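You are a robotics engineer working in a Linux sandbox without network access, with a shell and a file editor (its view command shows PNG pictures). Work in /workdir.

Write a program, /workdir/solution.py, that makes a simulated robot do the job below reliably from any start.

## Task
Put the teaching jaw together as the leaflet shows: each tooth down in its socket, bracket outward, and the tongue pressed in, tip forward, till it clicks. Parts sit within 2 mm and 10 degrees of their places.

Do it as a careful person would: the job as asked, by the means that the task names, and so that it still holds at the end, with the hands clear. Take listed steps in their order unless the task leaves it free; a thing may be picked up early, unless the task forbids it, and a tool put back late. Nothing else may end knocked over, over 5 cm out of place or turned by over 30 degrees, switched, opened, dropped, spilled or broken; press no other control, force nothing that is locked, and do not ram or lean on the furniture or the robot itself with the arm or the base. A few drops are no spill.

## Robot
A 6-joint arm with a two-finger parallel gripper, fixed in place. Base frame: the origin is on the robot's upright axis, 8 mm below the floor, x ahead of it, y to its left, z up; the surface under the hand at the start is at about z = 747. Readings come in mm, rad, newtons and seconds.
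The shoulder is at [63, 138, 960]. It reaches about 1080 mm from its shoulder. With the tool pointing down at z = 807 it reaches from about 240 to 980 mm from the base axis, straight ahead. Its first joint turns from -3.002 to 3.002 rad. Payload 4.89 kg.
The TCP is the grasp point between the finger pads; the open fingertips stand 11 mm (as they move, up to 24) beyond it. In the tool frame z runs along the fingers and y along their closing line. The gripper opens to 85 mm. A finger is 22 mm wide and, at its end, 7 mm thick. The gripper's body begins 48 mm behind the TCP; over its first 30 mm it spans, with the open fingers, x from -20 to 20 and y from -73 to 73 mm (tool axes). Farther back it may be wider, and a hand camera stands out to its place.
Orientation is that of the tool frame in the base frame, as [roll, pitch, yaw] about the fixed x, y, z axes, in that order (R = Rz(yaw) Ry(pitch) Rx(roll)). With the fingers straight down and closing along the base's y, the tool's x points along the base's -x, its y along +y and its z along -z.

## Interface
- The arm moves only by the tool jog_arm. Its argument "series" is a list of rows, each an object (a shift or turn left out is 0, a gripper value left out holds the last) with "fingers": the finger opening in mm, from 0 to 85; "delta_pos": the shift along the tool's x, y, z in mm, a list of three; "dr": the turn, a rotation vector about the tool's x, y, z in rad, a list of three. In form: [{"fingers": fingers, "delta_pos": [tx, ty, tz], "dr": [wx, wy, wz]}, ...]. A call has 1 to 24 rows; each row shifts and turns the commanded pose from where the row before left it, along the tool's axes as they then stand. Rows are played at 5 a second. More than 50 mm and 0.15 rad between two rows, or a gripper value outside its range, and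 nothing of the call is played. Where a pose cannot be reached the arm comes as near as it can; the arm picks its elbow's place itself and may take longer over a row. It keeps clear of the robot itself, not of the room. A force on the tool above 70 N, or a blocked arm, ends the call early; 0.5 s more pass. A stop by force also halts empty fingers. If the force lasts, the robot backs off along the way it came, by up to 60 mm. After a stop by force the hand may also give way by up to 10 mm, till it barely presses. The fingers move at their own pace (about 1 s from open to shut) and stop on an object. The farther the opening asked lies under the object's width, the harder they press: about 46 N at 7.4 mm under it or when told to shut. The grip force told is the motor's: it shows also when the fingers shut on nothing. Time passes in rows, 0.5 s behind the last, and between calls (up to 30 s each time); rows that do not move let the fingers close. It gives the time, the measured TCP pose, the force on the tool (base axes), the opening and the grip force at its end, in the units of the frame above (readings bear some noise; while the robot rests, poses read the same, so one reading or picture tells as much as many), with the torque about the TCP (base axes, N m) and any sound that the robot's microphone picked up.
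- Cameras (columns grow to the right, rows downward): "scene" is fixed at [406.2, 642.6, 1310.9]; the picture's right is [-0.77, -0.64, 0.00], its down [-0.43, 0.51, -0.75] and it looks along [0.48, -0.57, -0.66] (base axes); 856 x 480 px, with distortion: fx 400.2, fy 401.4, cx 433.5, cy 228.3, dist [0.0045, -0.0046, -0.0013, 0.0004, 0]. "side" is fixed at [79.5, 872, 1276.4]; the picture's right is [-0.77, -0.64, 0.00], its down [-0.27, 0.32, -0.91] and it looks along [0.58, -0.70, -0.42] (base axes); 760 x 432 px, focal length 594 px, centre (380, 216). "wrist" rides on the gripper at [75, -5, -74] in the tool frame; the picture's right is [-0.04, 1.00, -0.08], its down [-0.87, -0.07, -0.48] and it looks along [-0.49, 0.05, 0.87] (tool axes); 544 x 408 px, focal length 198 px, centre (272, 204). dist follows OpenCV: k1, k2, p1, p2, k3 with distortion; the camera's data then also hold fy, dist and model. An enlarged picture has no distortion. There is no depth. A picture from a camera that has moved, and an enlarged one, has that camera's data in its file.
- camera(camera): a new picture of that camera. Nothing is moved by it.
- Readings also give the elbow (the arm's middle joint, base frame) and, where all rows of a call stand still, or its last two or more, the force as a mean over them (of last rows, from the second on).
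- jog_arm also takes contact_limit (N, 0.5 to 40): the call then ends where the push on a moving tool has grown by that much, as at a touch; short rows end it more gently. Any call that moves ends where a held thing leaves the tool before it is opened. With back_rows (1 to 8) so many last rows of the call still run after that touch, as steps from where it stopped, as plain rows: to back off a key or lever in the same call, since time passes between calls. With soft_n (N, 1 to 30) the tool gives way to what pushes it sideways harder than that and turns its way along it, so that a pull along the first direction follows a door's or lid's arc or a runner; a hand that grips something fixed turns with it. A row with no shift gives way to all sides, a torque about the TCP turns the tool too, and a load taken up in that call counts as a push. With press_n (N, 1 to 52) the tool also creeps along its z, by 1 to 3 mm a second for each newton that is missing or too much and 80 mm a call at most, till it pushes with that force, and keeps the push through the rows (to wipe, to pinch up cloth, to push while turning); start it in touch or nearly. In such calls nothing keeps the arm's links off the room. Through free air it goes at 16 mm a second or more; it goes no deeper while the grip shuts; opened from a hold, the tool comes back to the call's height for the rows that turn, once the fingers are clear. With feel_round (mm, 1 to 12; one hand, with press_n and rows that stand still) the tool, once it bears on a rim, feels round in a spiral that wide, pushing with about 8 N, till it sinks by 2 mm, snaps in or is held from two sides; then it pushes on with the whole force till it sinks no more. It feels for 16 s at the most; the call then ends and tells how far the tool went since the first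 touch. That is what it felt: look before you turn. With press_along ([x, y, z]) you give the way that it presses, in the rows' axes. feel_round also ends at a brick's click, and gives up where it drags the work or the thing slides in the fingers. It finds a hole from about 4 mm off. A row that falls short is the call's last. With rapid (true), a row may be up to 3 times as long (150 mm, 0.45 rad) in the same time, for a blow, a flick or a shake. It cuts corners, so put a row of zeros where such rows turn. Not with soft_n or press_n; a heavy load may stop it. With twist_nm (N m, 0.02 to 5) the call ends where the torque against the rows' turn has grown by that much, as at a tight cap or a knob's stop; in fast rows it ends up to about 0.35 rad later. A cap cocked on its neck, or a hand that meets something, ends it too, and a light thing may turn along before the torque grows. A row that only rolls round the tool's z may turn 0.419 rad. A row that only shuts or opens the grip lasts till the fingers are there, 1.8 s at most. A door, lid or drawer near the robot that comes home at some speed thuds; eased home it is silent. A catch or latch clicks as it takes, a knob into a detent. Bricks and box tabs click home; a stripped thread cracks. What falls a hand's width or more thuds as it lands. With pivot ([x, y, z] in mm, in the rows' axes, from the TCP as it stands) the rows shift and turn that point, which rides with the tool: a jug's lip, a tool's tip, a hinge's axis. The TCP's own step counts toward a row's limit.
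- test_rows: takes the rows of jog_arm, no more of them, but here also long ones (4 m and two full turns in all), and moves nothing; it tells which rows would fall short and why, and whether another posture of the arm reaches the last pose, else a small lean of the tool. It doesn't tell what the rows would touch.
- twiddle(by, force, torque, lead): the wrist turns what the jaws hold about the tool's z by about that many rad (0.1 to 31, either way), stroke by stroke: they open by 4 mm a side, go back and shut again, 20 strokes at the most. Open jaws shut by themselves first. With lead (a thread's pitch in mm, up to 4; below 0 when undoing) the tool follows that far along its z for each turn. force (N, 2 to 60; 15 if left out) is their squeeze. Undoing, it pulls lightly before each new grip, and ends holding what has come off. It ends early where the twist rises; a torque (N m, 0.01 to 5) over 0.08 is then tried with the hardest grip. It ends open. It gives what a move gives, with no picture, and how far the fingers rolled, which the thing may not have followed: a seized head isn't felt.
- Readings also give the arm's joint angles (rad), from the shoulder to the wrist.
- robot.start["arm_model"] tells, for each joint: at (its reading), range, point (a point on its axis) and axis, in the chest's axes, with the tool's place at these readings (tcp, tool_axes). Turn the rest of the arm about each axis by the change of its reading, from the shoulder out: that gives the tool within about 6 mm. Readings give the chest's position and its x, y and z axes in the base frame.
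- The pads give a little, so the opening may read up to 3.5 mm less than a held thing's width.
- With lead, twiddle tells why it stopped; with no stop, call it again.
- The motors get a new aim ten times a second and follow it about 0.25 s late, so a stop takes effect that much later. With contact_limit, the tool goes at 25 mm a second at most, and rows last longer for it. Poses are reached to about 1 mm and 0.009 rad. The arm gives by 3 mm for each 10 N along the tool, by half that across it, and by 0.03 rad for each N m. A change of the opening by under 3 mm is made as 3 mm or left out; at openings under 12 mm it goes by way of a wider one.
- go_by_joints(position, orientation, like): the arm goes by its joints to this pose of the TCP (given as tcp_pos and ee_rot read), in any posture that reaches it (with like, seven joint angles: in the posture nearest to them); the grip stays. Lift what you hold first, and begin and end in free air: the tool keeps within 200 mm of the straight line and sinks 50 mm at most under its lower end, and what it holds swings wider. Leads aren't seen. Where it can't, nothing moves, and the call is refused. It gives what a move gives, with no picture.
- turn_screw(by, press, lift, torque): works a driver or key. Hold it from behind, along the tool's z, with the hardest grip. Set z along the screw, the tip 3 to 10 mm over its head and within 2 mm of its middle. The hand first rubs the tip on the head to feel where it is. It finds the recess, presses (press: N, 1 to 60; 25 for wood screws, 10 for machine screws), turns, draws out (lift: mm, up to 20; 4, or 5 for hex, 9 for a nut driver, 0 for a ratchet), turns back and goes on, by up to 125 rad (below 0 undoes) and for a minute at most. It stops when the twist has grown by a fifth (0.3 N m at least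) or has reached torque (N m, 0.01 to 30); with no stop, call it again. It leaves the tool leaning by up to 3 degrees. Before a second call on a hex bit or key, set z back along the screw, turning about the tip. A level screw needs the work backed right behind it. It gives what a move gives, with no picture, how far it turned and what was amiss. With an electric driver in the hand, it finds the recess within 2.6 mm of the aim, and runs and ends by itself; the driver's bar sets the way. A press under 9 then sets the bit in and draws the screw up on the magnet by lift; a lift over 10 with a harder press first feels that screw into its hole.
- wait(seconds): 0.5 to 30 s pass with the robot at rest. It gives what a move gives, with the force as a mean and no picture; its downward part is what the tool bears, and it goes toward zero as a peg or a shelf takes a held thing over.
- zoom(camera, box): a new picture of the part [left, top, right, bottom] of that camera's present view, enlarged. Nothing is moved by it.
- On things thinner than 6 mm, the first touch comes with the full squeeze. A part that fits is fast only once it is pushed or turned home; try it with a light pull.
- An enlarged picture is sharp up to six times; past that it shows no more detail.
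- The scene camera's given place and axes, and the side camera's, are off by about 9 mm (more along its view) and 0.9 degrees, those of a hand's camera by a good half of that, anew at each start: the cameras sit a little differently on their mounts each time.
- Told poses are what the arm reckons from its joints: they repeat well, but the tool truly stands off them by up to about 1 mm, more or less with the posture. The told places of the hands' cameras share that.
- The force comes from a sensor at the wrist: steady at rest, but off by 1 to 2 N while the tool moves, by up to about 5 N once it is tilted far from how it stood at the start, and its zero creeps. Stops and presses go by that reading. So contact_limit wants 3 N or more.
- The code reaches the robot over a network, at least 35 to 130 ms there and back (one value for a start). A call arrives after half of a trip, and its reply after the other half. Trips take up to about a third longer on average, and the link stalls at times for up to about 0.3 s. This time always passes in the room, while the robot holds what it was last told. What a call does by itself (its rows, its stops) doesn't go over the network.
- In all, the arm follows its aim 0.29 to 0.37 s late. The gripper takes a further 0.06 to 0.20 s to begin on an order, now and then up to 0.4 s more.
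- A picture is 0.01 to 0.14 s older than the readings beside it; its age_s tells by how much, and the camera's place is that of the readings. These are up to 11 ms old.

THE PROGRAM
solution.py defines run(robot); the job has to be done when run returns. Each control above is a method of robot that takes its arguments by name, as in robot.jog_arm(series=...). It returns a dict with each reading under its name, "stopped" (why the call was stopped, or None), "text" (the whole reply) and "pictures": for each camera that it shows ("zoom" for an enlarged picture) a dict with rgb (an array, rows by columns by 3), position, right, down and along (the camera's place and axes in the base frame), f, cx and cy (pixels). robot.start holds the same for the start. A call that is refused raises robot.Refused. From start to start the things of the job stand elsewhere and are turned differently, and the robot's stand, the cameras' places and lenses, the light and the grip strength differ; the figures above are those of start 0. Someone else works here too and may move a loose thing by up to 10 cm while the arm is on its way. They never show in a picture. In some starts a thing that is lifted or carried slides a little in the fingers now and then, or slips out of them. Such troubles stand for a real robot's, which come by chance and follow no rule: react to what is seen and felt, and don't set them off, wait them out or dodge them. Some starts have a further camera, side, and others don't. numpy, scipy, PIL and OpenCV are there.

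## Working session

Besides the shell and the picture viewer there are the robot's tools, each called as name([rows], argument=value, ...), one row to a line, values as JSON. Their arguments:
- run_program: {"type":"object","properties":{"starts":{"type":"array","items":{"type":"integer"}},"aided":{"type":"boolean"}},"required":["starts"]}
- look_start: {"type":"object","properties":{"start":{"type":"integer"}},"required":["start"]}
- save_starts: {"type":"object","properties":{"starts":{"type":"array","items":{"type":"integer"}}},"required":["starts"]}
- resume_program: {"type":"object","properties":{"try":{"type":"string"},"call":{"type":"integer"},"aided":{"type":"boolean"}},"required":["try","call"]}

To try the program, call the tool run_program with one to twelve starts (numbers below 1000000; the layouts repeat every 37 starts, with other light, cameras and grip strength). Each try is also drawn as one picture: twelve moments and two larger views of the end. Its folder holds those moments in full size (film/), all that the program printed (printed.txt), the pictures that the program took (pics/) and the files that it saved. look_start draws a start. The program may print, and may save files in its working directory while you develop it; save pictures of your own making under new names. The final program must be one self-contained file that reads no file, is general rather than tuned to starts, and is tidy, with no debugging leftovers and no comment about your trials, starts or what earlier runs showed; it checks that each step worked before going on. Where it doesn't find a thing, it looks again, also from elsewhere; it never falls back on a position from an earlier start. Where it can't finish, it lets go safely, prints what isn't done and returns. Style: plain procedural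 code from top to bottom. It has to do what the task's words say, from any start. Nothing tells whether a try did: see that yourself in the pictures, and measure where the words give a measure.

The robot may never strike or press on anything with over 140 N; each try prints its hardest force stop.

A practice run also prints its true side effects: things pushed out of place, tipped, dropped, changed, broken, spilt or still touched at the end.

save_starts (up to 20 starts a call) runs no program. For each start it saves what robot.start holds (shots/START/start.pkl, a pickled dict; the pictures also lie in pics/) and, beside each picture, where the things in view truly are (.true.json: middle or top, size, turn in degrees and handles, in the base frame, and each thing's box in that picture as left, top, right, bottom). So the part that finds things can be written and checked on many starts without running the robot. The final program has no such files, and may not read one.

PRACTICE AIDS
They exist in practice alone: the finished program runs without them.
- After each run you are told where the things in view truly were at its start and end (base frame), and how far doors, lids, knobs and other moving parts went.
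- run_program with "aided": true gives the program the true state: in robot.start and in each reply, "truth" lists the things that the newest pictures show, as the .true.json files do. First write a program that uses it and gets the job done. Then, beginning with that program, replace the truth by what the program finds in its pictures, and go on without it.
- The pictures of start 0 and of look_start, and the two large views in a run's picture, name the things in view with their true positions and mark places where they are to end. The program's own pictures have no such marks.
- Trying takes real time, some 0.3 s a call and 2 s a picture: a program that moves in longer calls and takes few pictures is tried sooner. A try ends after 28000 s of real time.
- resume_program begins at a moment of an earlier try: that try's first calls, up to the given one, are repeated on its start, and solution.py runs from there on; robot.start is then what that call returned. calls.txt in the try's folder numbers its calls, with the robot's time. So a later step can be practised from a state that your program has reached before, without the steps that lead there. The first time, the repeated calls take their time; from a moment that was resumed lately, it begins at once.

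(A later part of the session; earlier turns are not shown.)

save_starts(starts=[5060,5061,5062,5063,5064,5065,5066,5067,5068,5069,5070,5071,5072,5073,5074,5075,5076,5077,5078,5079])

```text
shots/5060: start.pkl, pics/000_scene.true.json, pics/000_wrist.true.json, pics/000_side.true.json
shots/5061: start.pkl, pics/000_scene.true.json, pics/000_wrist.true.json, pics/000_side.true.json
shots/5062: start.pkl, pics/000_scene.true.json, pics/000_wrist.true.json, pics/000_side.true.json
shots/5063: start.pkl, pics/000_scene.true.json, pics/000_wrist.true.json, pics/000_side.true.json
shots/5064: start.pkl, pics/000_scene.true.json, pics/000_wrist.true.json, pics/000_side.true.json
shots/5065: start.pkl, pics/000_scene.true.json, pics/000_wrist.true.json, pics/000_side.true.json
shots/5066: start.pkl, pics/000_scene.true.json, pics/000_wrist.true.json, pics/000_side.true.json
shots/5067: start.pkl, pics/000_scene.true.json, pics/000_wrist.true.json, pics/000_side.true.json
shots/5068: start.pkl, pics/000_scene.true.json, pics/000_wrist.true.json, pics/000_side.true.json
shots/5069: start.pkl, pics/000_scene.true.json, pics/000_wrist.true.json, pics/000_side.true.json
shots/5070: start.pkl, pics/000_scene.true.json, pics/000_wrist.true.json, pics/000_side.true.json
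shots/5071: start.pkl, pics/000_scene.true.json, pics/000_wrist.true.json, pics/000_side.true.json
shots/5072: start.pkl, pics/000_scene.true.json, pics/000_wrist.true.json, pics/000_side.true.json
shots/5073: start.pkl, pics/000_scene.true.json, pics/000_wrist.true.json, pics/000_side.true.json
shots/5074: start.pkl, pics/000_scene.true.json, pics/000_wrist.true.json, pics/000_side.true.json
shots/5075: start.pkl, pics/000_scene.true.json, pics/000_wrist.true.json, pics/000_side.true.json
shots/5076: start.pkl, pics/000_scene.true.json, pics/000_wrist.true.json, pics/000_side.true.json
shots/5077: start.pkl, pics/000_scene.true.json, pics/000_wrist.true.json, pics/000_side.true.json
shots/5078: start.pkl, pics/000_scene.true.json, pics/000_wrist.true.json, pics/000_side.true.json
shots/5079: start.pkl, pics/000_scene.true.json, pics/000_wrist.true.json, pics/000_side.true.json
```

save_starts(starts=[5080,5081,5082,5083,5084,5085,5086,5087,5088,5089,5090,5091,5092,5093,5094,5095,5096,5097,5098,5099])

```text
shots/5080: start.pkl, pics/000_scene.true.json, pics/000_wrist.true.json, pics/000_side.true.json
shots/5081: start.pkl, pics/000_scene.true.json, pics/000_wrist.true.json, pics/000_side.true.json
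shots/5082: start.pkl, pics/000_scene.true.json, pics/000_wrist.true.json, pics/000_side.true.json
shots/5083: start.pkl, pics/000_scene.true.json, pics/000_wrist.true.json, pics/000_side.true.json
shots/5084: start.pkl, pics/000_scene.true.json, pics/000_wrist.true.json, pics/000_side.true.json
shots/5085: start.pkl, pics/000_scene.true.json, pics/000_wrist.true.json, pics/000_side.true.json
shots/5086: start.pkl, pics/000_scene.true.json, pics/000_wrist.true.json, pics/000_side.true.json
shots/5087: start.pkl, pics/000_scene.true.json, pics/000_wrist.true.json, pics/000_side.true.json
shots/5088: start.pkl, pics/000_scene.true.json, pics/000_wrist.true.json, pics/000_side.true.json
shots/5089: start.pkl, pics/000_scene.true.json, pics/000_wrist.true.json, pics/000_side.true.json
shots/5090: start.pkl, pics/000_scene.true.json, pics/000_wrist.true.json, pics/000_side.true.json
shots/5091: start.pkl, pics/000_scene.true.json, pics/000_wrist.true.json, pics/000_side.true.json
shots/5092: start.pkl, pics/000_scene.true.json, pics/000_wrist.true.json, pics/000_side.true.json
shots/5093: start.pkl, pics/000_scene.true.json, pics/000_wrist.true.json, pics/000_side.true.json
shots/5094: start.pkl, pics/000_scene.true.json, pics/000_wrist.true.json, pics/000_side.true.json
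shots/5095: start.pkl, pics/000_scene.true.json, pics/000_wrist.true.json, pics/000_side.true.json
shots/5096: start.pkl, pics/000_scene.true.json, pics/000_wrist.true.json, pics/000_side.true.json
shots/5097: start.pkl, pics/000_scene.true.json, pics/000_wrist.true.json, pics/000_side.true.json
shots/5098: start.pkl, pics/000_scene.true.json, pics/000_wrist.true.json, pics/000_side.true.json
shots/5099: start.pkl, pics/000_scene.true.json, pics/000_wrist.true.json, pics/000_side.true.json
```

save_starts(starts=[5100,5101,5102,5103,5104,5105,5106,5107,5108,5109,5110,5111,5112,5113,5114,5115,5116,5117,5118,5119])

```text
shots/5100: start.pkl, pics/000_scene.true.json, pics/000_wrist.true.json, pics/000_side.true.json
shots/5101: start.pkl, pics/000_scene.true.json, pics/000_wrist.true.json, pics/000_side.true.json
shots/5102: start.pkl, pics/000_scene.true.json, pics/000_wrist.true.json, pics/000_side.true.json
shots/5103: start.pkl, pics/000_scene.true.json, pics/000_wrist.true.json, pics/000_side.true.json
shots/5104: start.pkl, pics/000_scene.true.json, pics/000_wrist.true.json, pics/000_side.true.json
shots/5105: start.pkl, pics/000_scene.true.json, pics/000_wrist.true.json, pics/000_side.true.json
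shots/5106: start.pkl, pics/000_scene.true.json, pics/000_wrist.true.json, pics/000_side.true.json
shots/5107: start.pkl, pics/000_scene.true.json, pics/000_wrist.true.json, pics/000_side.true.json
shots/5108: start.pkl, pics/000_scene.true.json, pics/000_wrist.true.json, pics/000_side.true.json
shots/5109: start.pkl, pics/000_scene.true.json, pics/000_wrist.true.json, pics/000_side.true.json
shots/5110: start.pkl, pics/000_scene.true.json, pics/000_wrist.true.json, pics/000_side.true.json
shots/5111: start.pkl, pics/000_scene.true.json, pics/000_wrist.true.json, pics/000_side.true.json
shots/5112: start.pkl, pics/000_scene.true.json, pics/000_wrist.true.json, pics/000_side.true.json
shots/5113: start.pkl, pics/000_scene.true.json, pics/000_wrist.true.json, pics/000_side.true.json
shots/5114: start.pkl, pics/000_scene.true.json, pics/000_wrist.true.json, pics/000_side.true.json
shots/5115: start.pkl, pics/000_scene.true.json, pics/000_wrist.true.json, pics/000_side.true.json
shots/5116: start.pkl, pics/000_scene.true.json, pics/000_wrist.true.json, pics/000_side.true.json
shots/5117: start.pkl, pics/000_scene.true.json, pics/000_wrist.true.json, pics/000_side.true.json
shots/5118: start.pkl, pics/000_scene.true.json, pics/000_wrist.true.json, pics/000_side.true.json
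shots/5119: start.pkl, pics/000_scene.true.json, pics/000_wrist.true.json, pics/000_side.true.json
```

save_starts(starts=[5120,5121,5122,5123,5124,5125,5126,5127,5128,5129,5130,5131,5132,5133,5134,5135,5136,5137,5138,5139])

```text
shots/5120: start.pkl, pics/000_scene.true.json, pics/000_wrist.true.json, pics/000_side.true.json
shots/5121: start.pkl, pics/000_scene.true.json, pics/000_wrist.true.json, pics/000_side.true.json
shots/5122: start.pkl, pics/000_scene.true.json, pics/000_wrist.true.json, pics/000_side.true.json
shots/5123: start.pkl, pics/000_scene.true.json, pics/000_wrist.true.json, pics/000_side.true.json
shots/5124: start.pkl, pics/000_scene.true.json, pics/000_wrist.true.json, pics/000_side.true.json
shots/5125: start.pkl, pics/000_scene.true.json, pics/000_wrist.true.json, pics/000_side.true.json
shots/5126: start.pkl, pics/000_scene.true.json, pics/000_wrist.true.json, pics/000_side.true.json
shots/5127: start.pkl, pics/000_scene.true.json, pics/000_wrist.true.json, pics/000_side.true.json
shots/5128: start.pkl, pics/000_scene.true.json, pics/000_wrist.true.json, pics/000_side.true.json
shots/5129: start.pkl, pics/000_scene.true.json, pics/000_wrist.true.json, pics/000_side.true.json
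shots/5130: start.pkl, pics/000_scene.true.json, pics/000_wrist.true.json, pics/000_side.true.json
shots/5131: start.pkl, pics/000_scene.true.json, pics/000_wrist.true.json, pics/000_side.true.json
shots/5132: start.pkl, pics/000_scene.true.json, pics/000_wrist.true.json, pics/000_side.true.json
shots/5133: start.pkl, pics/000_scene.true.json, pics/000_wrist.true.json, pics/000_side.true.json
shots/5134: start.pkl, pics/000_scene.true.json, pics/000_wrist.true.json, pics/000_side.true.json
shots/5135: start.pkl, pics/000_scene.true.json, pics/000_wrist.true.json, pics/000_side.true.json
shots/5136: start.pkl, pics/000_scene.true.json, pics/000_wrist.true.json, pics/000_side.true.json
shots/5137: start.pkl, pics/000_scene.true.json, pics/000_wrist.true.json, pics/000_side.true.json
shots/5138: start.pkl, pics/000_scene.true.json, pics/000_wrist.true.json, pics/000_side.true.json
shots/5139: start.pkl, pics/000_scene.true.json, pics/000_wrist.true.json, pics/000_side.true.json
```

save_starts(starts=[5140,5141,5142,5143,5144,5145,5146,5147,5148,5149,5150,5151,5152,5153,5154,5155,5156,5157,5158,5159])

```text
shots/5140: start.pkl, pics/000_scene.true.json, pics/000_wrist.true.json, pics/000_side.true.json
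shots/5141: start.pkl, pics/000_scene.true.json, pics/000_wrist.true.json, pics/000_side.true.json
shots/5142: start.pkl, pics/000_scene.true.json, pics/000_wrist.true.json, pics/000_side.true.json
shots/5143: start.pkl, pics/000_scene.true.json, pics/000_wrist.true.json, pics/000_side.true.json
shots/5144: start.pkl, pics/000_scene.true.json, pics/000_wrist.true.json, pics/000_side.true.json
shots/5145: start.pkl, pics/000_scene.true.json, pics/000_wrist.true.json, pics/000_side.true.json
shots/5146: start.pkl, pics/000_scene.true.json, pics/000_wrist.true.json, pics/000_side.true.json
shots/5147: start.pkl, pics/000_scene.true.json, pics/000_wrist.true.json, pics/000_side.true.json
shots/5148: start.pkl, pics/000_scene.true.json, pics/000_wrist.true.json, pics/000_side.true.json
shots/5149: start.pkl, pics/000_scene.true.json, pics/000_wrist.true.json, pics/000_side.true.json
shots/5150: start.pkl, pics/000_scene.true.json, pics/000_wrist.true.json, pics/000_side.true.json
shots/5151: start.pkl, pics/000_scene.true.json, pics/000_wrist.true.json, pics/000_side.true.json
shots/5152: start.pkl, pics/000_scene.true.json, pics/000_wrist.true.json, pics/000_side.true.json
shots/5153: start.pkl, pics/000_scene.true.json, pics/000_wrist.true.json, pics/000_side.true.json
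shots/5154: start.pkl, pics/000_scene.true.json, pics/000_wrist.true.json, pics/000_side.true.json
shots/5155: start.pkl, pics/000_scene.true.json, pics/000_wrist.true.json, pics/000_side.true.json
shots/5156: start.pkl, pics/000_scene.true.json, pics/000_wrist.true.json, pics/000_side.true.json
shots/5157: start.pkl, pics/000_scene.true.json, pics/000_wrist.true.json, pics/000_side.true.json
shots/5158: start.pkl, pics/000_scene.true.json, pics/000_wrist.true.json, pics/000_side.true.json
shots/5159: start.pkl, pics/000_scene.true.json, pics/000_wrist.true.json, pics/000_side.true.json
```

save_starts(starts=[5160,5161,5162,5163,5164,5165,5166,5167,5168,5169,5170,5171,5172,5173,5174,5175,5176,5177,5178,5179])

```text
shots/5160: start.pkl, pics/000_scene.true.json, pics/000_wrist.true.json, pics/000_side.true.json
shots/5161: start.pkl, pics/000_scene.true.json, pics/000_wrist.true.json, pics/000_side.true.json
shots/5162: start.pkl, pics/000_scene.true.json, pics/000_wrist.true.json, pics/000_side.true.json
shots/5163: start.pkl, pics/000_scene.true.json, pics/000_wrist.true.json, pics/000_side.true.json
shots/5164: start.pkl, pics/000_scene.true.json, pics/000_wrist.true.json, pics/000_side.true.json
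shots/5165: start.pkl, pics/000_scene.true.json, pics/000_wrist.true.json, pics/000_side.true.json
shots/5166: start.pkl, pics/000_scene.true.json, pics/000_wrist.true.json, pics/000_side.true.json
shots/5167: start.pkl, pics/000_scene.true.json, pics/000_wrist.true.json, pics/000_side.true.json
shots/5168: start.pkl, pics/000_scene.true.json, pics/000_wrist.true.json, pics/000_side.true.json
shots/5169: start.pkl, pics/000_scene.true.json, pics/000_wrist.true.json, pics/000_side.true.json
shots/5170: start.pkl, pics/000_scene.true.json, pics/000_wrist.true.json, pics/000_side.true.json
shots/5171: start.pkl, pics/000_scene.true.json, pics/000_wrist.true.json, pics/000_side.true.json
shots/5172: start.pkl, pics/000_scene.true.json, pics/000_wrist.true.json, pics/000_side.true.json
shots/5173: start.pkl, pics/000_scene.true.json, pics/000_wrist.true.json, pics/000_side.true.json
shots/5174: start.pkl, pics/000_scene.true.json, pics/000_wrist.true.json, pics/000_side.true.json
shots/5175: start.pkl, pics/000_scene.true.json, pics/000_wrist.true.json, pics/000_side.true.json
shots/5176: start.pkl, pics/000_scene.true.json, pics/000_wrist.true.json, pics/000_side.true.json
shots/5177: start.pkl, pics/000_scene.true.json, pics/000_wrist.true.json, pics/000_side.true.json
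shots/5178: start.pkl, pics/000_scene.true.json, pics/000_wrist.true.json, pics/000_side.true.json
shots/5179: start.pkl, pics/000_scene.true.json, pics/000_wrist.true.json, pics/000_side.true.json
```

save_starts(starts=[5180,5181,5182,5183,5184,5185,5186,5187,5188,5189,5190,5191,5192,5193,5194,5195,5196,5197,5198,5199])

```text
shots/5180: start.pkl, pics/000_scene.true.json, pics/000_wrist.true.json, pics/000_side.true.json
shots/5181: start.pkl, pics/000_scene.true.json, pics/000_wrist.true.json, pics/000_side.true.json
shots/5182: start.pkl, pics/000_scene.true.json, pics/000_wrist.true.json, pics/000_side.true.json
shots/5183: start.pkl, pics/000_scene.true.json, pics/000_wrist.true.json, pics/000_side.true.json
shots/5184: start.pkl, pics/000_scene.true.json, pics/000_wrist.true.json, pics/000_side.true.json
shots/5185: start.pkl, pics/000_scene.true.json, pics/000_wrist.true.json, pics/000_side.true.json
shots/5186: start.pkl, pics/000_scene.true.json, pics/000_wrist.true.json, pics/000_side.true.json
shots/5187: start.pkl, pics/000_scene.true.json, pics/000_wrist.true.json, pics/000_side.true.json
shots/5188: start.pkl, pics/000_scene.true.json, pics/000_wrist.true.json, pics/000_side.true.json
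shots/5189: start.pkl, pics/000_scene.true.json, pics/000_wrist.true.json, pics/000_side.true.json
shots/5190: start.pkl, pics/000_scene.true.json, pics/000_wrist.true.json, pics/000_side.true.json
shots/5191: start.pkl, pics/000_scene.true.json, pics/000_wrist.true.json, pics/000_side.true.json
shots/5192: start.pkl, pics/000_scene.true.json, pics/000_wrist.true.json, pics/000_side.true.json
shots/5193: start.pkl, pics/000_scene.true.json, pics/000_wrist.true.json, pics/000_side.true.json
shots/5194: start.pkl, pics/000_scene.true.json, pics/000_wrist.true.json, pics/000_side.true.json
shots/5195: start.pkl, pics/000_scene.true.json, pics/000_wrist.true.json, pics/000_side.true.json
shots/5196: start.pkl, pics/000_scene.true.json, pics/000_wrist.true.json, pics/000_side.true.json
shots/5197: start.pkl, pics/000_scene.true.json, pics/000_wrist.true.json, pics/000_side.true.json
shots/5198: start.pkl, pics/000_scene.true.json, pics/000_wrist.true.json, pics/000_side.true.json
shots/5199: start.pkl, pics/000_scene.true.json, pics/000_wrist.true.json, pics/000_side.true.json
```

```bash
cd /workdir && python3 q5.py 2>/dev/null; python3 build.py; grep -n "redness\|table_hue" src/devtail.py src/hooks.py
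```

```text
82 200
light ran [4.74 4.89 5.08 5.23 5.34] low [5144 5191] [4.37 4.72] high [5071 5048] [5.37 5.4 ]
red ran [-0.25 -0.17 -0.1  -0.02  0.03] low [5144 5196] [-0.54 -0.25] high [5128 5083] [0.02 0.04]
blue ran [-0.06 -0.03  0.05  0.13  0.19] low [5142 5001] [-0.09 -0.09] high [5094 5032] [0.22 0.24]
magenta ran [-0.26 -0.17 -0.03  0.09  0.19] low [5144 5182] [-0.34 -0.27] high [5032 5110] [0.15 0.16]
noise ran [1.02 1.33 1.97 2.39 2.94] low [5162 5107] [0.9  0.95] high [5041 5000] [3.12 3.5 ]
sharp ran [1.76 1.94 2.41 2.91 3.33] low [5178 5010] [1.76 1.77] high [5163 5006] [3.3  3.32]
gum ran [0.32 0.56 0.67 0.82 0.88] low [5126 5000] [0.21 0.38] high [5158 5111] [0.9 0.9]
spread ran [0.26 0.29 0.38 0.49 0.6 ] low [5082 5125] [0.23 0.23] high [5000 5170] [0.67 0.96]
clip ran [0.   0.   0.01 0.17 0.83] low [5014 5009] [0. 0.] high [5076 5078] [0.75 0.92]
```

run_program(starts=[740012,5144,5191,5048,5083,5142,5032,5182,5041,5178,5111,5078], aided=true)

```text
start 740012: the program ran to its end; ended at 1166 s after 594 calls; force stops 0; side effects: none; picture: runs/051_start740012/film.png
truly, at the start (base frame, mm): teaching jaw middle [770.0, 234.0, 766.0], turned -96.0 degrees; incisor middle [597.0, 413.0, 746.0], turned -115.0 degrees; incisor middle [808.0, 591.0, 746.0], turned 1.0 degrees; incisor middle [587.0, 111.0, 746.0], turned 168.0 degrees; incisor middle [796.0, 1.0, 777.0], turned -117.0 degrees; canine tooth middle [800.0, 501.0, 779.0], turned 108.0 degrees; canine tooth middle [711.0, -13.0, 779.0], turned 54.0 degrees; premolar middle [743.0, 483.0, 777.0], turned 89.0 degrees; premolar middle [663.0, -66.0, 748.0], turned 170.0 degrees; premolar middle [819.0, 442.0, 775.0], turned 113.0 degrees; premolar middle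 [787.0, 94.0, 748.0], turned -50.0 degrees; large molar middle [580.0, 340.0, 766.0], turned 67.0 degrees; large molar middle [760.0, -49.0, 774.0], turned 54.0 degrees; small molar middle [748.0, 37.0, 774.0], turned -36.0 degrees; small molar middle [762.0, 424.0, 774.0], turned -162.0 degrees; model tongue middle [808.0, -89.0, 783.0], turned -36.0 degrees
truly, at the end (base frame, mm): teaching jaw middle [770.0, 234.0, 766.0], turned -96.0 degrees; incisor middle [703.0, 251.0, 793.0], turned -106.0 degrees; incisor middle [707.0, 213.0, 793.0], turned -64.0 degrees; incisor middle [701.0, 231.0, 793.0], turned -85.0 degrees; incisor middle [712.0, 268.0, 793.0], turned -127.0 degrees; canine tooth middle [728.0, 283.0, 796.0], turned -140.0 degrees; canine tooth middle [719.0, 195.0, 796.0], turned -48.0 degrees; premolar middle [771.0, 302.0, 791.0], turned -166.0 degrees; premolar middle [737.0, 179.0, 791.0], turned -35.0 degrees; premolar middle [749.0, 294.0, 791.0], turned -156.0 degrees; premolar middle [758.0, 168.0, 791.0], turned -27.0 degrees; large molar middle [802.0, 308.0, 790.0], turned -172.0 degrees; large molar middle [786.0, 156.0, 791.0], turned -18.0 degrees; small molar middle [820.0, 149.0, 790.0], turned -9.0 degrees; small molar middle [837.0, 309.0, 790.0], turned 177.0 degrees; model tongue middle [800.0, 231.0, 783.0], turned -97.0 degrees
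Looking again: stopped in row 3: the held thing left the tool; the commanded pose is now the measured one.
Looking again: stopped in row 6: the held thing left the tool; the commanded pose is now the measured one.
Looking again: stopped in row 7: the held thing left the tool; the commanded pose is now the measured one.
The jaw is put together.

start 5144: the program ran to its end; ended at 938 s after 486 calls; force stops 0; side effects: none; picture: runs/051_start5144/film.png
truly, at the start (base frame, mm): teaching jaw middle [806.0, 318.0, 757.0], turned -88.0 degrees; incisor middle [611.0, 230.0, 738.0], turned -119.0 degrees; incisor middle [762.0, 684.0, 738.0], turned -41.0 degrees; incisor middle [678.0, -15.0, 738.0], turned 32.0 degrees; incisor middle [810.0, 121.0, 768.0], turned 79.0 degrees; canine tooth middle [809.0, 583.0, 772.0], turned 118.0 degrees; canine tooth middle [746.0, 63.0, 771.0], turned 80.0 degrees; premolar middle [750.0, 576.0, 768.0], turned -96.0 degrees; premolar middle [626.0, 131.0, 740.0], turned 103.0 degrees; premolar middle [817.0, 522.0, 767.0], turned 97.0 degrees; premolar middle [903.0, 182.0, 740.0], turned -25.0 degrees; large molar middle [624.0, 434.0, 757.0], turned -143.0 degrees; large molar middle [806.0, 59.0, 766.0], turned 90.0 degrees; small molar middle [750.0, 125.0, 765.0], turned 176.0 degrees; small molar middle [757.0, 514.0, 766.0], turned -76.0 degrees; model tongue middle [869.0, 51.0, 775.0], turned 176.0 degrees
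truly, at the end (base frame, mm): teaching jaw middle [806.0, 318.0, 757.0], turned -88.0 degrees; incisor middle [738.0, 305.0, 784.0], turned -77.0 degrees; incisor middle [738.0, 325.0, 784.0], turned -98.0 degrees; incisor middle [746.0, 288.0, 784.0], turned -58.0 degrees; incisor middle [744.0, 343.0, 784.0], turned -123.0 degrees; canine tooth middle [761.0, 272.0, 787.0], turned -43.0 degrees; canine tooth middle [758.0, 360.0, 787.0], turned -131.0 degrees; premolar middle [798.0, 385.0, 783.0], turned -157.0 degrees; premolar middle [781.0, 259.0, 783.0], turned -28.0 degrees; premolar middle [777.0, 374.0, 783.0], turned -148.0 degrees; premolar middle [803.0, 250.0, 783.0], turned -15.0 degrees; large molar middle [833.0, 242.0, 782.0], turned -10.0 degrees; large molar middle [827.0, 395.0, 782.0], turned -168.0 degrees; small molar middle [867.0, 239.0, 782.0], turned -1.0 degrees; small molar middle [862.0, 400.0, 782.0], turned -176.0 degrees; model tongue middle [836.0, 319.0, 775.0], turned -88.0 degrees
The jaw is put together.

start 5191: the program ran to its end; ended at 908 s after 473 calls; force stops 0; side effects: none; picture: runs/051_start5191/film.png
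truly, at the start (base frame, mm): teaching jaw middle [587.0, 322.0, 760.0], turned -89.0 degrees; incisor middle [780.0, 587.0, 741.0], turned 165.0 degrees; incisor middle [618.0, 646.0, 741.0], turned -130.0 degrees; incisor middle [450.0, 111.0, 741.0], turned -25.0 degrees; incisor middle [664.0, 105.0, 772.0], turned -110.0 degrees; canine tooth middle [643.0, 566.0, 775.0], turned -107.0 degrees; canine tooth middle [543.0, -22.0, 743.0], turned -7.0 degrees; premolar middle [584.0, 554.0, 770.0], turned 105.0 degrees; premolar middle [786.0, -32.0, 743.0], turned 66.0 degrees; premolar middle [654.0, 505.0, 770.0], turned 101.0 degrees; premolar middle [743.0, 216.0, 743.0], turned 43.0 degrees; large molar middle [421.0, 452.0, 760.0], turned 155.0 degrees; large molar middle [653.0, 43.0, 769.0], turned 80.0 degrees; small molar middle [605.0, 115.0, 768.0], turned 86.0 degrees; small molar middle [595.0, 493.0, 769.0], turned -68.0 degrees; model tongue middle [715.0, 29.0, 778.0], turned -10.0 degrees
truly, at the end (base frame, mm): teaching jaw middle [587.0, 322.0, 760.0], turned -89.0 degrees; incisor middle [525.0, 349.0, 787.0], turned -119.0 degrees; incisor middle [518.0, 311.0, 787.0], turned -77.0 degrees; incisor middle [526.0, 293.0, 787.0], turned -60.0 degrees; incisor middle [518.0, 330.0, 787.0], turned -101.0 degrees; canine tooth middle [539.0, 365.0, 790.0], turned -138.0 degrees; canine tooth middle [540.0, 277.0, 790.0], turned -42.0 degrees; premolar middle [580.0, 390.0, 786.0], turned -162.0 degrees; premolar middle [560.0, 264.0, 786.0], turned -28.0 degrees; premolar middle [582.0, 254.0, 786.0], turned -20.0 degrees; premolar middle [558.0, 379.0, 786.0], turned -150.0 degrees; large molar middle [611.0, 246.0, 785.0], turned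 -12.0 degrees; large molar middle [609.0, 398.0, 785.0], turned -166.0 degrees; small molar middle [646.0, 242.0, 785.0], turned -2.0 degrees; small molar middle [644.0, 403.0, 785.0], turned -176.0 degrees; model tongue middle [616.0, 322.0, 778.0], turned -89.0 degrees
The jaw is put together.

start 5048: the program ran to its end; ended at 1046 s after 517 calls; force stops 0; side effects: none; picture: runs/051_start5048/film.png
truly, at the start (base frame, mm): teaching jaw middle [727.0, 231.0, 771.0], turned 164.0 degrees; incisor middle [938.0, 525.0, 752.0], turned -81.0 degrees; incisor middle [744.0, 575.0, 752.0], turned 22.0 degrees; incisor middle [926.0, -24.0, 754.0], turned 115.0 degrees; incisor middle [739.0, 17.0, 781.0], turned -73.0 degrees; canine tooth middle [788.0, 501.0, 783.0], turned -91.0 degrees; canine tooth middle [694.0, -50.0, 784.0], turned 123.0 degrees; premolar middle [732.0, 502.0, 779.0], turned 89.0 degrees; premolar middle [585.0, 99.0, 754.0], turned 97.0 degrees; premolar middle [787.0, 443.0, 779.0], turned 89.0 degrees; premolar middle [792.0, 38.0, 779.0], turned -84.0 degrees; large molar middle [676.0, 504.0, 778.0], turned 89.0 degrees; large molar middle [750.0, -41.0, 778.0], turned 100.0 degrees; small molar middle [684.0, 7.0, 778.0], turned 11.0 degrees; small molar middle [731.0, 444.0, 778.0], turned 96.0 degrees; model tongue middle [808.0, -33.0, 787.0], turned 10.0 degrees
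truly, at the end (base frame, mm): teaching jaw middle [727.0, 231.0, 771.0], turned 164.0 degrees; incisor middle [736.0, 295.0, 796.0], turned 175.0 degrees; incisor middle [754.0, 290.0, 796.0], turned 153.0 degrees; incisor middle [767.0, 279.0, 796.0], turned 132.0 degrees; incisor middle [718.0, 293.0, 796.0], turned -163.0 degrees; canine tooth middle [778.0, 262.0, 799.0], turned 116.0 degrees; canine tooth middle [700.0, 285.0, 799.0], turned -149.0 degrees; premolar middle [789.0, 218.0, 795.0], turned 94.0 degrees; premolar middle [682.0, 271.0, 795.0], turned -133.0 degrees; premolar middle [667.0, 254.0, 795.0], turned -125.0 degrees; premolar middle [786.0, 241.0, 795.0], turned 103.0 degrees; large molar middle [790.0, 190.0, 794.0], turned 85.0 degrees; large molar middle [652.0, 230.0, 794.0], turned -118.0 degrees; small molar middle [639.0, 200.0, 794.0], turned -109.0 degrees; small molar middle [784.0, 158.0, 793.0], turned 79.0 degrees; model tongue middle [719.0, 204.0, 787.0], turned 164.0 degrees
The jaw is put together.

start 5083: the program ran to its end; ended at 865 s after 477 calls; force stops 0; side effects: none; picture: runs/051_start5083/film.png
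truly, at the start (base frame, mm): teaching jaw middle [716.0, 288.0, 754.0], turned -92.0 degrees; incisor middle [668.0, 466.0, 736.0], turned -31.0 degrees; incisor middle [814.0, 595.0, 763.0], turned 85.0 degrees; incisor middle [646.0, -7.0, 736.0], turned 28.0 degrees; incisor middle [770.0, 119.0, 763.0], turned -101.0 degrees; canine tooth middle [761.0, 597.0, 766.0], turned -85.0 degrees; canine tooth middle [702.0, 81.0, 767.0], turned -136.0 degrees; premolar middle [707.0, 599.0, 764.0], turned -112.0 degrees; premolar middle [578.0, 150.0, 738.0], turned 98.0 degrees; premolar middle [758.0, 541.0, 764.0], turned -109.0 degrees; premolar middle [877.0, 178.0, 738.0], turned 84.0 degrees; large molar middle [653.0, 601.0, 761.0], turned 88.0 degrees; large molar middle [754.0, 66.0, 762.0], turned -16.0 degrees; small molar middle [718.0, 134.0, 761.0], turned -87.0 degrees; small molar middle [705.0, 543.0, 762.0], turned -111.0 degrees; model tongue middle [807.0, 47.0, 769.0], turned 164.0 degrees
truly, at the end (base frame, mm): teaching jaw middle [716.0, 288.0, 754.0], turned -92.0 degrees; incisor middle [655.0, 282.0, 778.0], turned -78.0 degrees; incisor middle [663.0, 315.0, 778.0], turned -124.0 degrees; incisor middle [661.0, 266.0, 778.0], turned -60.0 degrees; incisor middle [655.0, 299.0, 778.0], turned -104.0 degrees; canine tooth middle [673.0, 250.0, 780.0], turned -45.0 degrees; canine tooth middle [676.0, 329.0, 780.0], turned -139.0 degrees; premolar middle [713.0, 349.0, 776.0], turned -158.0 degrees; premolar middle [690.0, 238.0, 776.0], turned -33.0 degrees; premolar middle [694.0, 341.0, 776.0], turned -155.0 degrees; premolar middle [709.0, 228.0, 776.0], turned -23.0 degrees; large molar middle [740.0, 356.0, 776.0], turned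 -170.0 degrees; large molar middle [735.0, 220.0, 776.0], turned -14.0 degrees; small molar middle [766.0, 215.0, 775.0], turned -5.0 degrees; small molar middle [771.0, 358.0, 775.0], turned -179.0 degrees; model tongue middle [743.0, 287.0, 769.0], turned -93.0 degrees
The jaw is put together.

start 5142: the program did not end by itself; ended at 620 s after 321 calls; force stops 0; side effects: none; picture: runs/051_start5142/film.png
truly, at the start (base frame, mm): teaching jaw middle [656.0, 346.0, 762.0], turned 178.0 degrees; incisor middle [882.0, 660.0, 742.0], turned -51.0 degrees; incisor middle [793.0, 715.0, 742.0], turned -170.0 degrees; incisor middle [871.0, 102.0, 742.0], turned -43.0 degrees; incisor middle [752.0, 171.0, 772.0], turned 94.0 degrees; canine tooth middle [748.0, 635.0, 776.0], turned 88.0 degrees; canine tooth middle [696.0, 105.0, 776.0], turned -59.0 degrees; premolar middle [689.0, 649.0, 771.0], turned -99.0 degrees; premolar middle [633.0, 163.0, 771.0], turned 100.0 degrees; premolar middle [733.0, 575.0, 771.0], turned 77.0 degrees; premolar middle [812.0, 269.0, 744.0], turned -67.0 degrees; large molar middle [686.0, 488.0, 762.0], turned -77.0 degrees; large molar middle [756.0, 109.0, 770.0], turned -84.0 degrees; small molar middle [692.0, 167.0, 770.0], turned -175.0 degrees; small molar middle [675.0, 588.0, 769.0], turned 77.0 degrees; model tongue middle [820.0, 109.0, 779.0], turned 4.0 degrees
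truly, at the end (base frame, mm): teaching jaw middle [656.0, 346.0, 762.0], turned 178.0 degrees; incisor middle [882.0, 660.0, 742.0], turned -51.0 degrees; incisor middle [793.0, 715.0, 742.0], turned -170.0 degrees; incisor middle [871.0, 102.0, 742.0], turned -43.0 degrees; incisor middle [752.0, 171.0, 772.0], turned 94.0 degrees; canine tooth middle [748.0, 635.0, 775.0], turned 84.0 degrees; canine tooth middle [696.0, 105.0, 777.0], turned -58.0 degrees; premolar middle [724.0, 350.0, 788.0], turned 111.0 degrees; premolar middle [715.0, 372.0, 788.0], turned 117.0 degrees; premolar middle [600.0, 376.0, 788.0], turned -122.0 degrees; premolar middle [589.0, 354.0, 788.0], turned -112.0 degrees; large molar middle [580.0, 325.0, 787.0], turned -103.0 degrees; large molar middle [732.0, 320.0, 787.0], turned 100.0 degrees; small molar middle [574.0, 291.0, 786.0], turned -95.0 degrees; small molar middle [735.0, 285.0, 786.0], turned 91.0 degrees; model tongue middle [820.0, 109.0, 779.0], turned 4.0 degrees

start 5032: the program did not end by itself; ended at 354 s after 177 calls; force stops 0; side effects: none; picture: runs/051_start5032/film.png
truly, at the start (base frame, mm): teaching jaw middle [699.0, 219.0, 773.0], turned -95.0 degrees; incisor middle [590.0, 390.0, 753.0], turned -133.0 degrees; incisor middle [724.0, 573.0, 753.0], turned 113.0 degrees; incisor middle [553.0, 95.0, 753.0], turned -109.0 degrees; incisor middle [750.0, 30.0, 784.0], turned 94.0 degrees; canine tooth middle [779.0, 472.0, 788.0], turned 117.0 degrees; canine tooth middle [705.0, -45.0, 787.0], turned 112.0 degrees; premolar middle [719.0, 474.0, 782.0], turned 88.0 degrees; premolar middle [545.0, 23.0, 756.0], turned 38.0 degrees; premolar middle [777.0,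 410.0, 782.0], turned -86.0 degrees; premolar middle [863.0, 132.0, 756.0], turned 125.0 degrees; large molar middle [659.0, 476.0, 782.0], turned 88.0 degrees; large molar middle [764.0, -31.0, 783.0], turned 112.0 degrees; small molar middle [691.0, 16.0, 781.0], turned 103.0 degrees; small molar middle [717.0, 412.0, 781.0], turned -88.0 degrees; model tongue middle [826.0, -21.0, 790.0], turned 13.0 degrees
truly, at the end (base frame, mm): teaching jaw middle [699.0, 219.0, 773.0], turned -95.0 degrees; incisor middle [590.0, 390.0, 753.0], turned -133.0 degrees; incisor middle [724.0, 573.0, 753.0], turned 113.0 degrees; incisor middle [553.0, 95.0, 753.0], turned -109.0 degrees; incisor middle [750.0, 30.0, 784.0], turned 98.0 degrees; canine tooth middle [779.0, 472.0, 788.0], turned 116.0 degrees; canine tooth middle [705.0, -45.0, 787.0], turned 111.0 degrees; premolar middle [719.0, 474.0, 782.0], turned 88.0 degrees; premolar middle [545.0, 23.0, 756.0], turned 38.0 degrees; premolar middle [777.0, 410.0, 782.0], turned -86.0 degrees; premolar middle [863.0, 132.0, 756.0], turned 125.0 degrees; large molar middle [659.0, 476.0, 782.0], turned 88.0 degrees; large molar middle [764.0, -31.0, 783.0], turned 111.0 degrees; small molar middle [750.0, 134.0, 798.0], turned -8.0 degrees; small molar middle [764.0, 295.0, 798.0], turned 177.0 degrees; model tongue middle [826.0, -21.0, 790.0], turned 13.0 degrees

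start 5182: the program ran to its end; ended at 977 s after 502 calls; force stops 0; side effects: none; picture: runs/051_start5182/film.png
truly, at the start (base frame, mm): teaching jaw middle [678.0, 384.0, 771.0], turned -102.0 degrees; incisor middle [677.0, 568.0, 781.0], turned 76.0 degrees; incisor middle [824.0, 690.0, 752.0], turned -83.0 degrees; incisor middle [544.0, 213.0, 752.0], turned -84.0 degrees; incisor middle [727.0, 124.0, 781.0], turned 85.0 degrees; canine tooth middle [801.0, 608.0, 785.0], turned -87.0 degrees; canine tooth middle [664.0, 69.0, 785.0], turned 56.0 degrees; premolar middle [744.0, 617.0, 780.0], turned 76.0 degrees; premolar middle [859.0, 83.0, 754.0], turned 94.0 degrees; premolar middle [792.0, 549.0, 782.0], turned 97.0 degrees; premolar middle [818.0, 296.0, 754.0], turned -69.0 degrees; large molar middle [524.0, 510.0, 771.0], turned 143.0 degrees; large molar middle [721.0, 64.0, 780.0], turned -84.0 degrees; small molar middle [669.0, 129.0, 779.0], turned 104.0 degrees; small molar middle [734.0, 558.0, 780.0], turned 171.0 degrees; model tongue middle [782.0, 55.0, 788.0], turned -5.0 degrees
truly, at the end (base frame, mm): teaching jaw middle [678.0, 384.0, 771.0], turned -102.0 degrees; incisor middle [615.0, 371.0, 797.0], turned -67.0 degrees; incisor middle [616.0, 407.0, 797.0], turned -114.0 degrees; incisor middle [612.0, 389.0, 797.0], turned -92.0 degrees; incisor middle [626.0, 423.0, 797.0], turned -133.0 degrees; canine tooth middle [643.0, 435.0, 800.0], turned -151.0 degrees; canine tooth middle [625.0, 352.0, 800.0], turned -54.0 degrees; premolar middle [687.0, 449.0, 796.0], turned -170.0 degrees; premolar middle [640.0, 336.0, 796.0], turned -42.0 degrees; premolar middle [664.0, 444.0, 796.0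], turned -162.0 degrees; premolar middle [659.0, 321.0, 796.0], turned -33.0 degrees; large molar middle [685.0, 308.0, 795.0], turned -24.0 degrees; large molar middle [716.0, 451.0, 795.0], turned 178.0 degrees; small molar middle [717.0, 296.0, 794.0], turned -15.0 degrees; small molar middle [750.0, 447.0, 794.0], turned 171.0 degrees; model tongue middle [706.0, 378.0, 788.0], turned -102.0 degrees
The jaw is put together.

start 5041: the program ran to its end; ended at 880 s after 478 calls; force stops 0; side effects: none; picture: runs/051_start5041/film.png
truly, at the start (base frame, mm): teaching jaw middle [676.0, 222.0, 758.0], turned -4.0 degrees; incisor middle [653.0, 388.0, 768.0], turned 93.0 degrees; incisor middle [716.0, 578.0, 738.0], turned 180.0 degrees; incisor middle [625.0, -53.0, 768.0], turned 91.0 degrees; incisor middle [743.0, 11.0, 768.0], turned -87.0 degrees; canine tooth middle [768.0, 455.0, 771.0], turned 102.0 degrees; canine tooth middle [685.0, -52.0, 772.0], turned 63.0 degrees; premolar middle [709.0, 452.0, 767.0], turned 118.0 degrees; premolar middle [576.0, 25.0, 740.0], turned 69.0 degrees; premolar middle [771.0, 394.0, 766.0], turned 93.0 degrees; premolar middle [802.0, 24.0, 768.0], turned -101.0 degrees; large molar middle [494.0, 336.0, 757.0], turned -62.0 degrees; large molar middle [744.0, -50.0, 766.0], turned 91.0 degrees; small molar middle [683.0, 10.0, 766.0], turned -99.0 degrees; small molar middle [712.0, 391.0, 765.0], turned 100.0 degrees; model tongue middle [806.0, -53.0, 774.0], turned 1.0 degrees
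truly, at the end (base frame, mm): teaching jaw middle [676.0, 222.0, 758.0], turned -4.0 degrees; incisor middle [699.0, 160.0, 784.0], turned 28.0 degrees; incisor middle [681.0, 154.0, 784.0], turned 12.0 degrees; incisor middle [645.0, 164.0, 784.0], turned -38.0 degrees; incisor middle [662.0, 155.0, 784.0], turned -21.0 degrees; canine tooth middle [630.0, 179.0, 787.0], turned -52.0 degrees; canine tooth middle [716.0, 173.0, 787.0], turned 44.0 degrees; premolar middle [609.0, 221.0, 783.0], turned -75.0 degrees; premolar middle [731.0, 191.0, 783.0], turned 56.0 degrees; premolar middle [742.0, 212.0, 783.0], turned 65.0 degrees; premolar middle [617.0, 199.0, 783.0], turned -59.0 degrees; large molar middle [752.0, 241.0, 782.0], turned 75.0 degrees; large molar middle [602.0, 251.0, 782.0], turned -83.0 degrees; small molar middle [759.0, 274.0, 781.0], turned 83.0 degrees; small molar middle [600.0, 285.0, 781.0], turned -93.0 degrees; model tongue middle [678.0, 251.0, 774.0], turned -5.0 degrees
The jaw is put together.

start 5178: the program ran to its end; ended at 1110 s after 557 calls; force stops 0; side effects: none; picture: runs/051_start5178/film.png
truly, at the start (base frame, mm): teaching jaw middle [718.0, 259.0, 761.0], turned -82.0 degrees; incisor middle [659.0, 421.0, 743.0], turned -115.0 degrees; incisor middle [841.0, 618.0, 743.0], turned 129.0 degrees; incisor middle [666.0, 149.0, 743.0], turned -10.0 degrees; incisor middle [769.0, 27.0, 772.0], turned -82.0 degrees; canine tooth middle [757.0, 522.0, 774.0], turned -94.0 degrees; canine tooth middle [712.0, -29.0, 774.0], turned -98.0 degrees; premolar middle [707.0, 546.0, 770.0], turned -109.0 degrees; premolar middle [764.0, 127.0, 745.0], turned 148.0 degrees; premolar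 middle [732.0, 469.0, 770.0], turned 65.0 degrees; premolar middle [849.0, 294.0, 745.0], turned 156.0 degrees; large molar middle [523.0, 426.0, 761.0], turned -67.0 degrees; large molar middle [768.0, -30.0, 771.0], turned -112.0 degrees; small molar middle [713.0, 28.0, 769.0], turned -99.0 degrees; small molar middle [682.0, 493.0, 769.0], turned -93.0 degrees; model tongue middle [826.0, -35.0, 777.0], turned -1.0 degrees
truly, at the end (base frame, mm): teaching jaw middle [718.0, 259.0, 761.0], turned -82.0 degrees; incisor middle [654.0, 259.0, 786.0], turned -92.0 degrees; incisor middle [666.0, 226.0, 786.0], turned -50.0 degrees; incisor middle [657.0, 241.0, 786.0], turned -71.0 degrees; incisor middle [659.0, 276.0, 786.0], turned -119.0 degrees; canine tooth middle [669.0, 293.0, 789.0], turned -130.0 degrees; canine tooth middle [681.0, 213.0, 789.0], turned -34.0 degrees; premolar middle [704.0, 321.0, 785.0], turned -149.0 degrees; premolar middle [701.0, 203.0, 785.0], turned -19.0 degrees; premolar middle [686.0, 308.0, 785.0], turned -142.0 degrees; premolar middle [722.0, 196.0, 785.0], turned -14.0 degrees; large molar middle [750.0, 192.0, 784.0], turned -2.0 degrees; large molar middle [730.0, 333.0, 784.0], turned -160.0 degrees; small molar middle [761.0, 341.0, 784.0], turned -169.0 degrees; small molar middle [782.0, 193.0, 784.0], turned 5.0 degrees; model tongue middle [746.0, 263.0, 777.0], turned -83.0 degrees
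The jaw is put together.

start 5111: the program ran to its end; ended at 981 s after 513 calls; force stops 0; side effects: none; picture: runs/051_start5111/film.png
truly, at the start (base frame, mm): teaching jaw middle [694.0, 304.0, 764.0], turned -75.0 degrees; incisor middle [550.0, 400.0, 745.0], turned -82.0 degrees; incisor middle [675.0, 669.0, 745.0], turned -174.0 degrees; incisor middle [557.0, 114.0, 745.0], turned -172.0 degrees; incisor middle [776.0, 95.0, 774.0], turned 104.0 degrees; canine tooth middle [710.0, 554.0, 778.0], turned -58.0 degrees; canine tooth middle [726.0, 30.0, 777.0], turned 96.0 degrees; premolar middle [653.0, 550.0, 773.0], turned -84.0 degrees; premolar middle [722.0, 183.0, 747.0], turned 166.0 degrees; premolar middle [714.0, 495.0, 774.0], turned -75.0 degrees; premolar middle [843.0, 275.0, 747.0], turned 91.0 degrees; large molar middle [596.0, 546.0, 772.0], turned -84.0 degrees; large molar middle [783.0, 36.0, 772.0], turned 96.0 degrees; small molar middle [719.0, 89.0, 772.0], turned 86.0 degrees; small molar middle [657.0, 491.0, 771.0], turned 94.0 degrees; model tongue middle [843.0, 38.0, 780.0], turned 6.0 degrees
truly, at the end (base frame, mm): teaching jaw middle [694.0, 304.0, 764.0], turned -75.0 degrees; incisor middle [628.0, 296.0, 790.0], turned -88.0 degrees; incisor middle [644.0, 264.0, 790.0], turned -44.0 degrees; incisor middle [633.0, 279.0, 790.0], turned -65.0 degrees; incisor middle [631.0, 315.0, 790.0], turned -107.0 degrees; canine tooth middle [661.0, 252.0, 792.0], turned -27.0 degrees; canine tooth middle [640.0, 333.0, 792.0], turned -124.0 degrees; premolar middle [672.0, 365.0, 788.0], turned -146.0 degrees; premolar middle [682.0, 244.0, 788.0], turned -15.0 degrees; premolar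 middle [705.0, 240.0, 788.0], turned -6.0 degrees; premolar middle [654.0, 351.0, 788.0], turned -136.0 degrees; large molar middle [734.0, 239.0, 788.0], turned 1.0 degrees; large molar middle [698.0, 380.0, 788.0], turned -154.0 degrees; small molar middle [728.0, 392.0, 787.0], turned -162.0 degrees; small molar middle [767.0, 244.0, 787.0], turned 9.0 degrees; model tongue middle [721.0, 311.0, 780.0], turned -76.0 degrees
Looking again: stopped in row 8: the held thing left the tool; the commanded pose is now the measured one.
The jaw is put together.

start 5078: the program ran to its end; ended at 1167 s after 616 calls; force stops 0; side effects: none; picture: runs/051_start5078/film.png
truly, at the start (base frame, mm): teaching jaw middle [676.0, 222.0, 758.0], turned -4.0 degrees; incisor middle [653.0, 388.0, 768.0], turned 93.0 degrees; incisor middle [716.0, 578.0, 738.0], turned 180.0 degrees; incisor middle [625.0, -53.0, 768.0], turned 91.0 degrees; incisor middle [743.0, 11.0, 768.0], turned -87.0 degrees; canine tooth middle [768.0, 455.0, 771.0], turned 102.0 degrees; canine tooth middle [685.0, -52.0, 772.0], turned 63.0 degrees; premolar middle [709.0, 452.0, 767.0], turned 118.0 degrees; premolar middle [576.0, 25.0, 740.0], turned 69.0 degrees; premolar middle [771.0, 394.0, 766.0], turned 93.0 degrees; premolar middle [802.0, 24.0, 768.0], turned -101.0 degrees; large molar middle [494.0, 336.0, 757.0], turned -62.0 degrees; large molar middle [744.0, -50.0, 766.0], turned 91.0 degrees; small molar middle [683.0, 10.0, 766.0], turned -99.0 degrees; small molar middle [712.0, 391.0, 765.0], turned 100.0 degrees; model tongue middle [806.0, -53.0, 774.0], turned 1.0 degrees
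truly, at the end (base frame, mm): teaching jaw middle [676.0, 222.0, 758.0], turned -4.0 degrees; incisor middle [645.0, 163.0, 784.0], turned -36.0 degrees; incisor middle [681.0, 154.0, 784.0], turned 8.0 degrees; incisor middle [662.0, 155.0, 784.0], turned -14.0 degrees; incisor middle [699.0, 160.0, 784.0], turned 28.0 degrees; canine tooth middle [716.0, 173.0, 787.0], turned 45.0 degrees; canine tooth middle [629.0, 179.0, 787.0], turned -51.0 degrees; premolar middle [609.0, 221.0, 783.0], turned -68.0 degrees; premolar middle [731.0, 191.0, 783.0], turned 57.0 degrees; premolar middle [742.0, 212.0, 783.0], turned 66.0 degrees; premolar middle [618.0, 199.0, 783.0], turned -65.0 degrees; large molar middle [753.0, 240.0, 782.0], turned 75.0 degrees; large molar middle [603.0, 250.0, 782.0], turned -82.0 degrees; small molar middle [759.0, 275.0, 781.0], turned 83.0 degrees; small molar middle [600.0, 285.0, 781.0], turned -91.0 degrees; model tongue middle [678.0, 251.0, 774.0], turned -3.0 degrees
Looking again: stopped in row 6: the held thing left the tool; the commanded pose is now the measured one.
Looking again: stopped in row 8: the held thing left the tool; the commanded pose is now the measured one.
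The jaw is put together.
```

```bash
cd /workdir; for s in 5142 5032; do ls -la runs/051_start$s | tail -n +4; cat runs/051_start$s/printed.txt | tail -5; tail -3 runs/051_start$s/calls.txt; tail -3 runs/051_start$s/dlog.txt | cut -c1-200; done; free -m; cat /sys/fs/cgroup/memory.max /sys/fs/cgroup/memory.peak /sys/fs/cgroup/memory.events 2>/dev/null; dmesg 2>/dev/null | grep -i "kill\|oom\|segf" | tail -8 | cut -c1-220; ps aux --sort=-rss | head -5 | cut -c1-160; df -h /tmp /dev/shm | tail -2
```

```text
-rw-r--r--   1 agent agent    5881 Jan  1  1970 calls.txt
drwxr-xr-x   2 agent agent    4096 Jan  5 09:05 film
-rw-r--r--   1 agent agent 1603362 Jan  1  1970 film.png
drwxr-xr-x   2 agent agent   12288 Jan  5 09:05 pics
-rw-r--r--   1 agent agent       0 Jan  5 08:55 printed.txt
-rw-r--r--   1 agent agent   83804 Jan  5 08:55 solution.py
319 618.2 s zoom
320 620.1 s jog_arm
321 620.1 s zoom
-rw-r--r--   1 agent agent    3135 Jan  1  1970 calls.txt
drwxr-xr-x   2 agent agent    4096 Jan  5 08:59 film
-rw-r--r--   1 agent agent 1489229 Jan  1  1970 film.png
drwxr-xr-x   2 agent agent    4096 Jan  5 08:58 pics
-rw-r--r--   1 agent agent       0 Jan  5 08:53 printed.txt
-rw-r--r--   1 agent agent   83804 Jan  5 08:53 solution.py
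175 352.2 s zoom
176 354.2 s jog_arm
177 354.2 s zoom
               total        used        free      shared  buff/cache   available
Mem:            3984         336        2955          13         928        3647
Swap:              0           0           0
USER       PID %CPU %MEM    VSZ   RSS TTY      STAT START   TIME COMMAND
root         1  0.5  0.3  66368 14356 ?        S<Ll Jan04   6:19 /process_api --firecracker-init --addr 0.0.0.0:2024 --max-ws-buffer-size 32768 --block-local-co
agent    15229  0.0  0.1   7112  4232 ?        R    09:14   0:00 ps aux --sort=-rss
agent      450  0.0  0.0   6236  3412 ?        Ss   Jan04   0:00 bash /dev/fd/3
/dev/vda        252G   15G   67G  19% /
tmpfs           3.9G     0  3.9G   0% /dev/shmtail: cannot open 'runs/051_start5142/dlog.txt' for reading: No such file or directory
tail: cannot open 'runs/051_start5032/dlog.txt' for reading: No such file or directory
```

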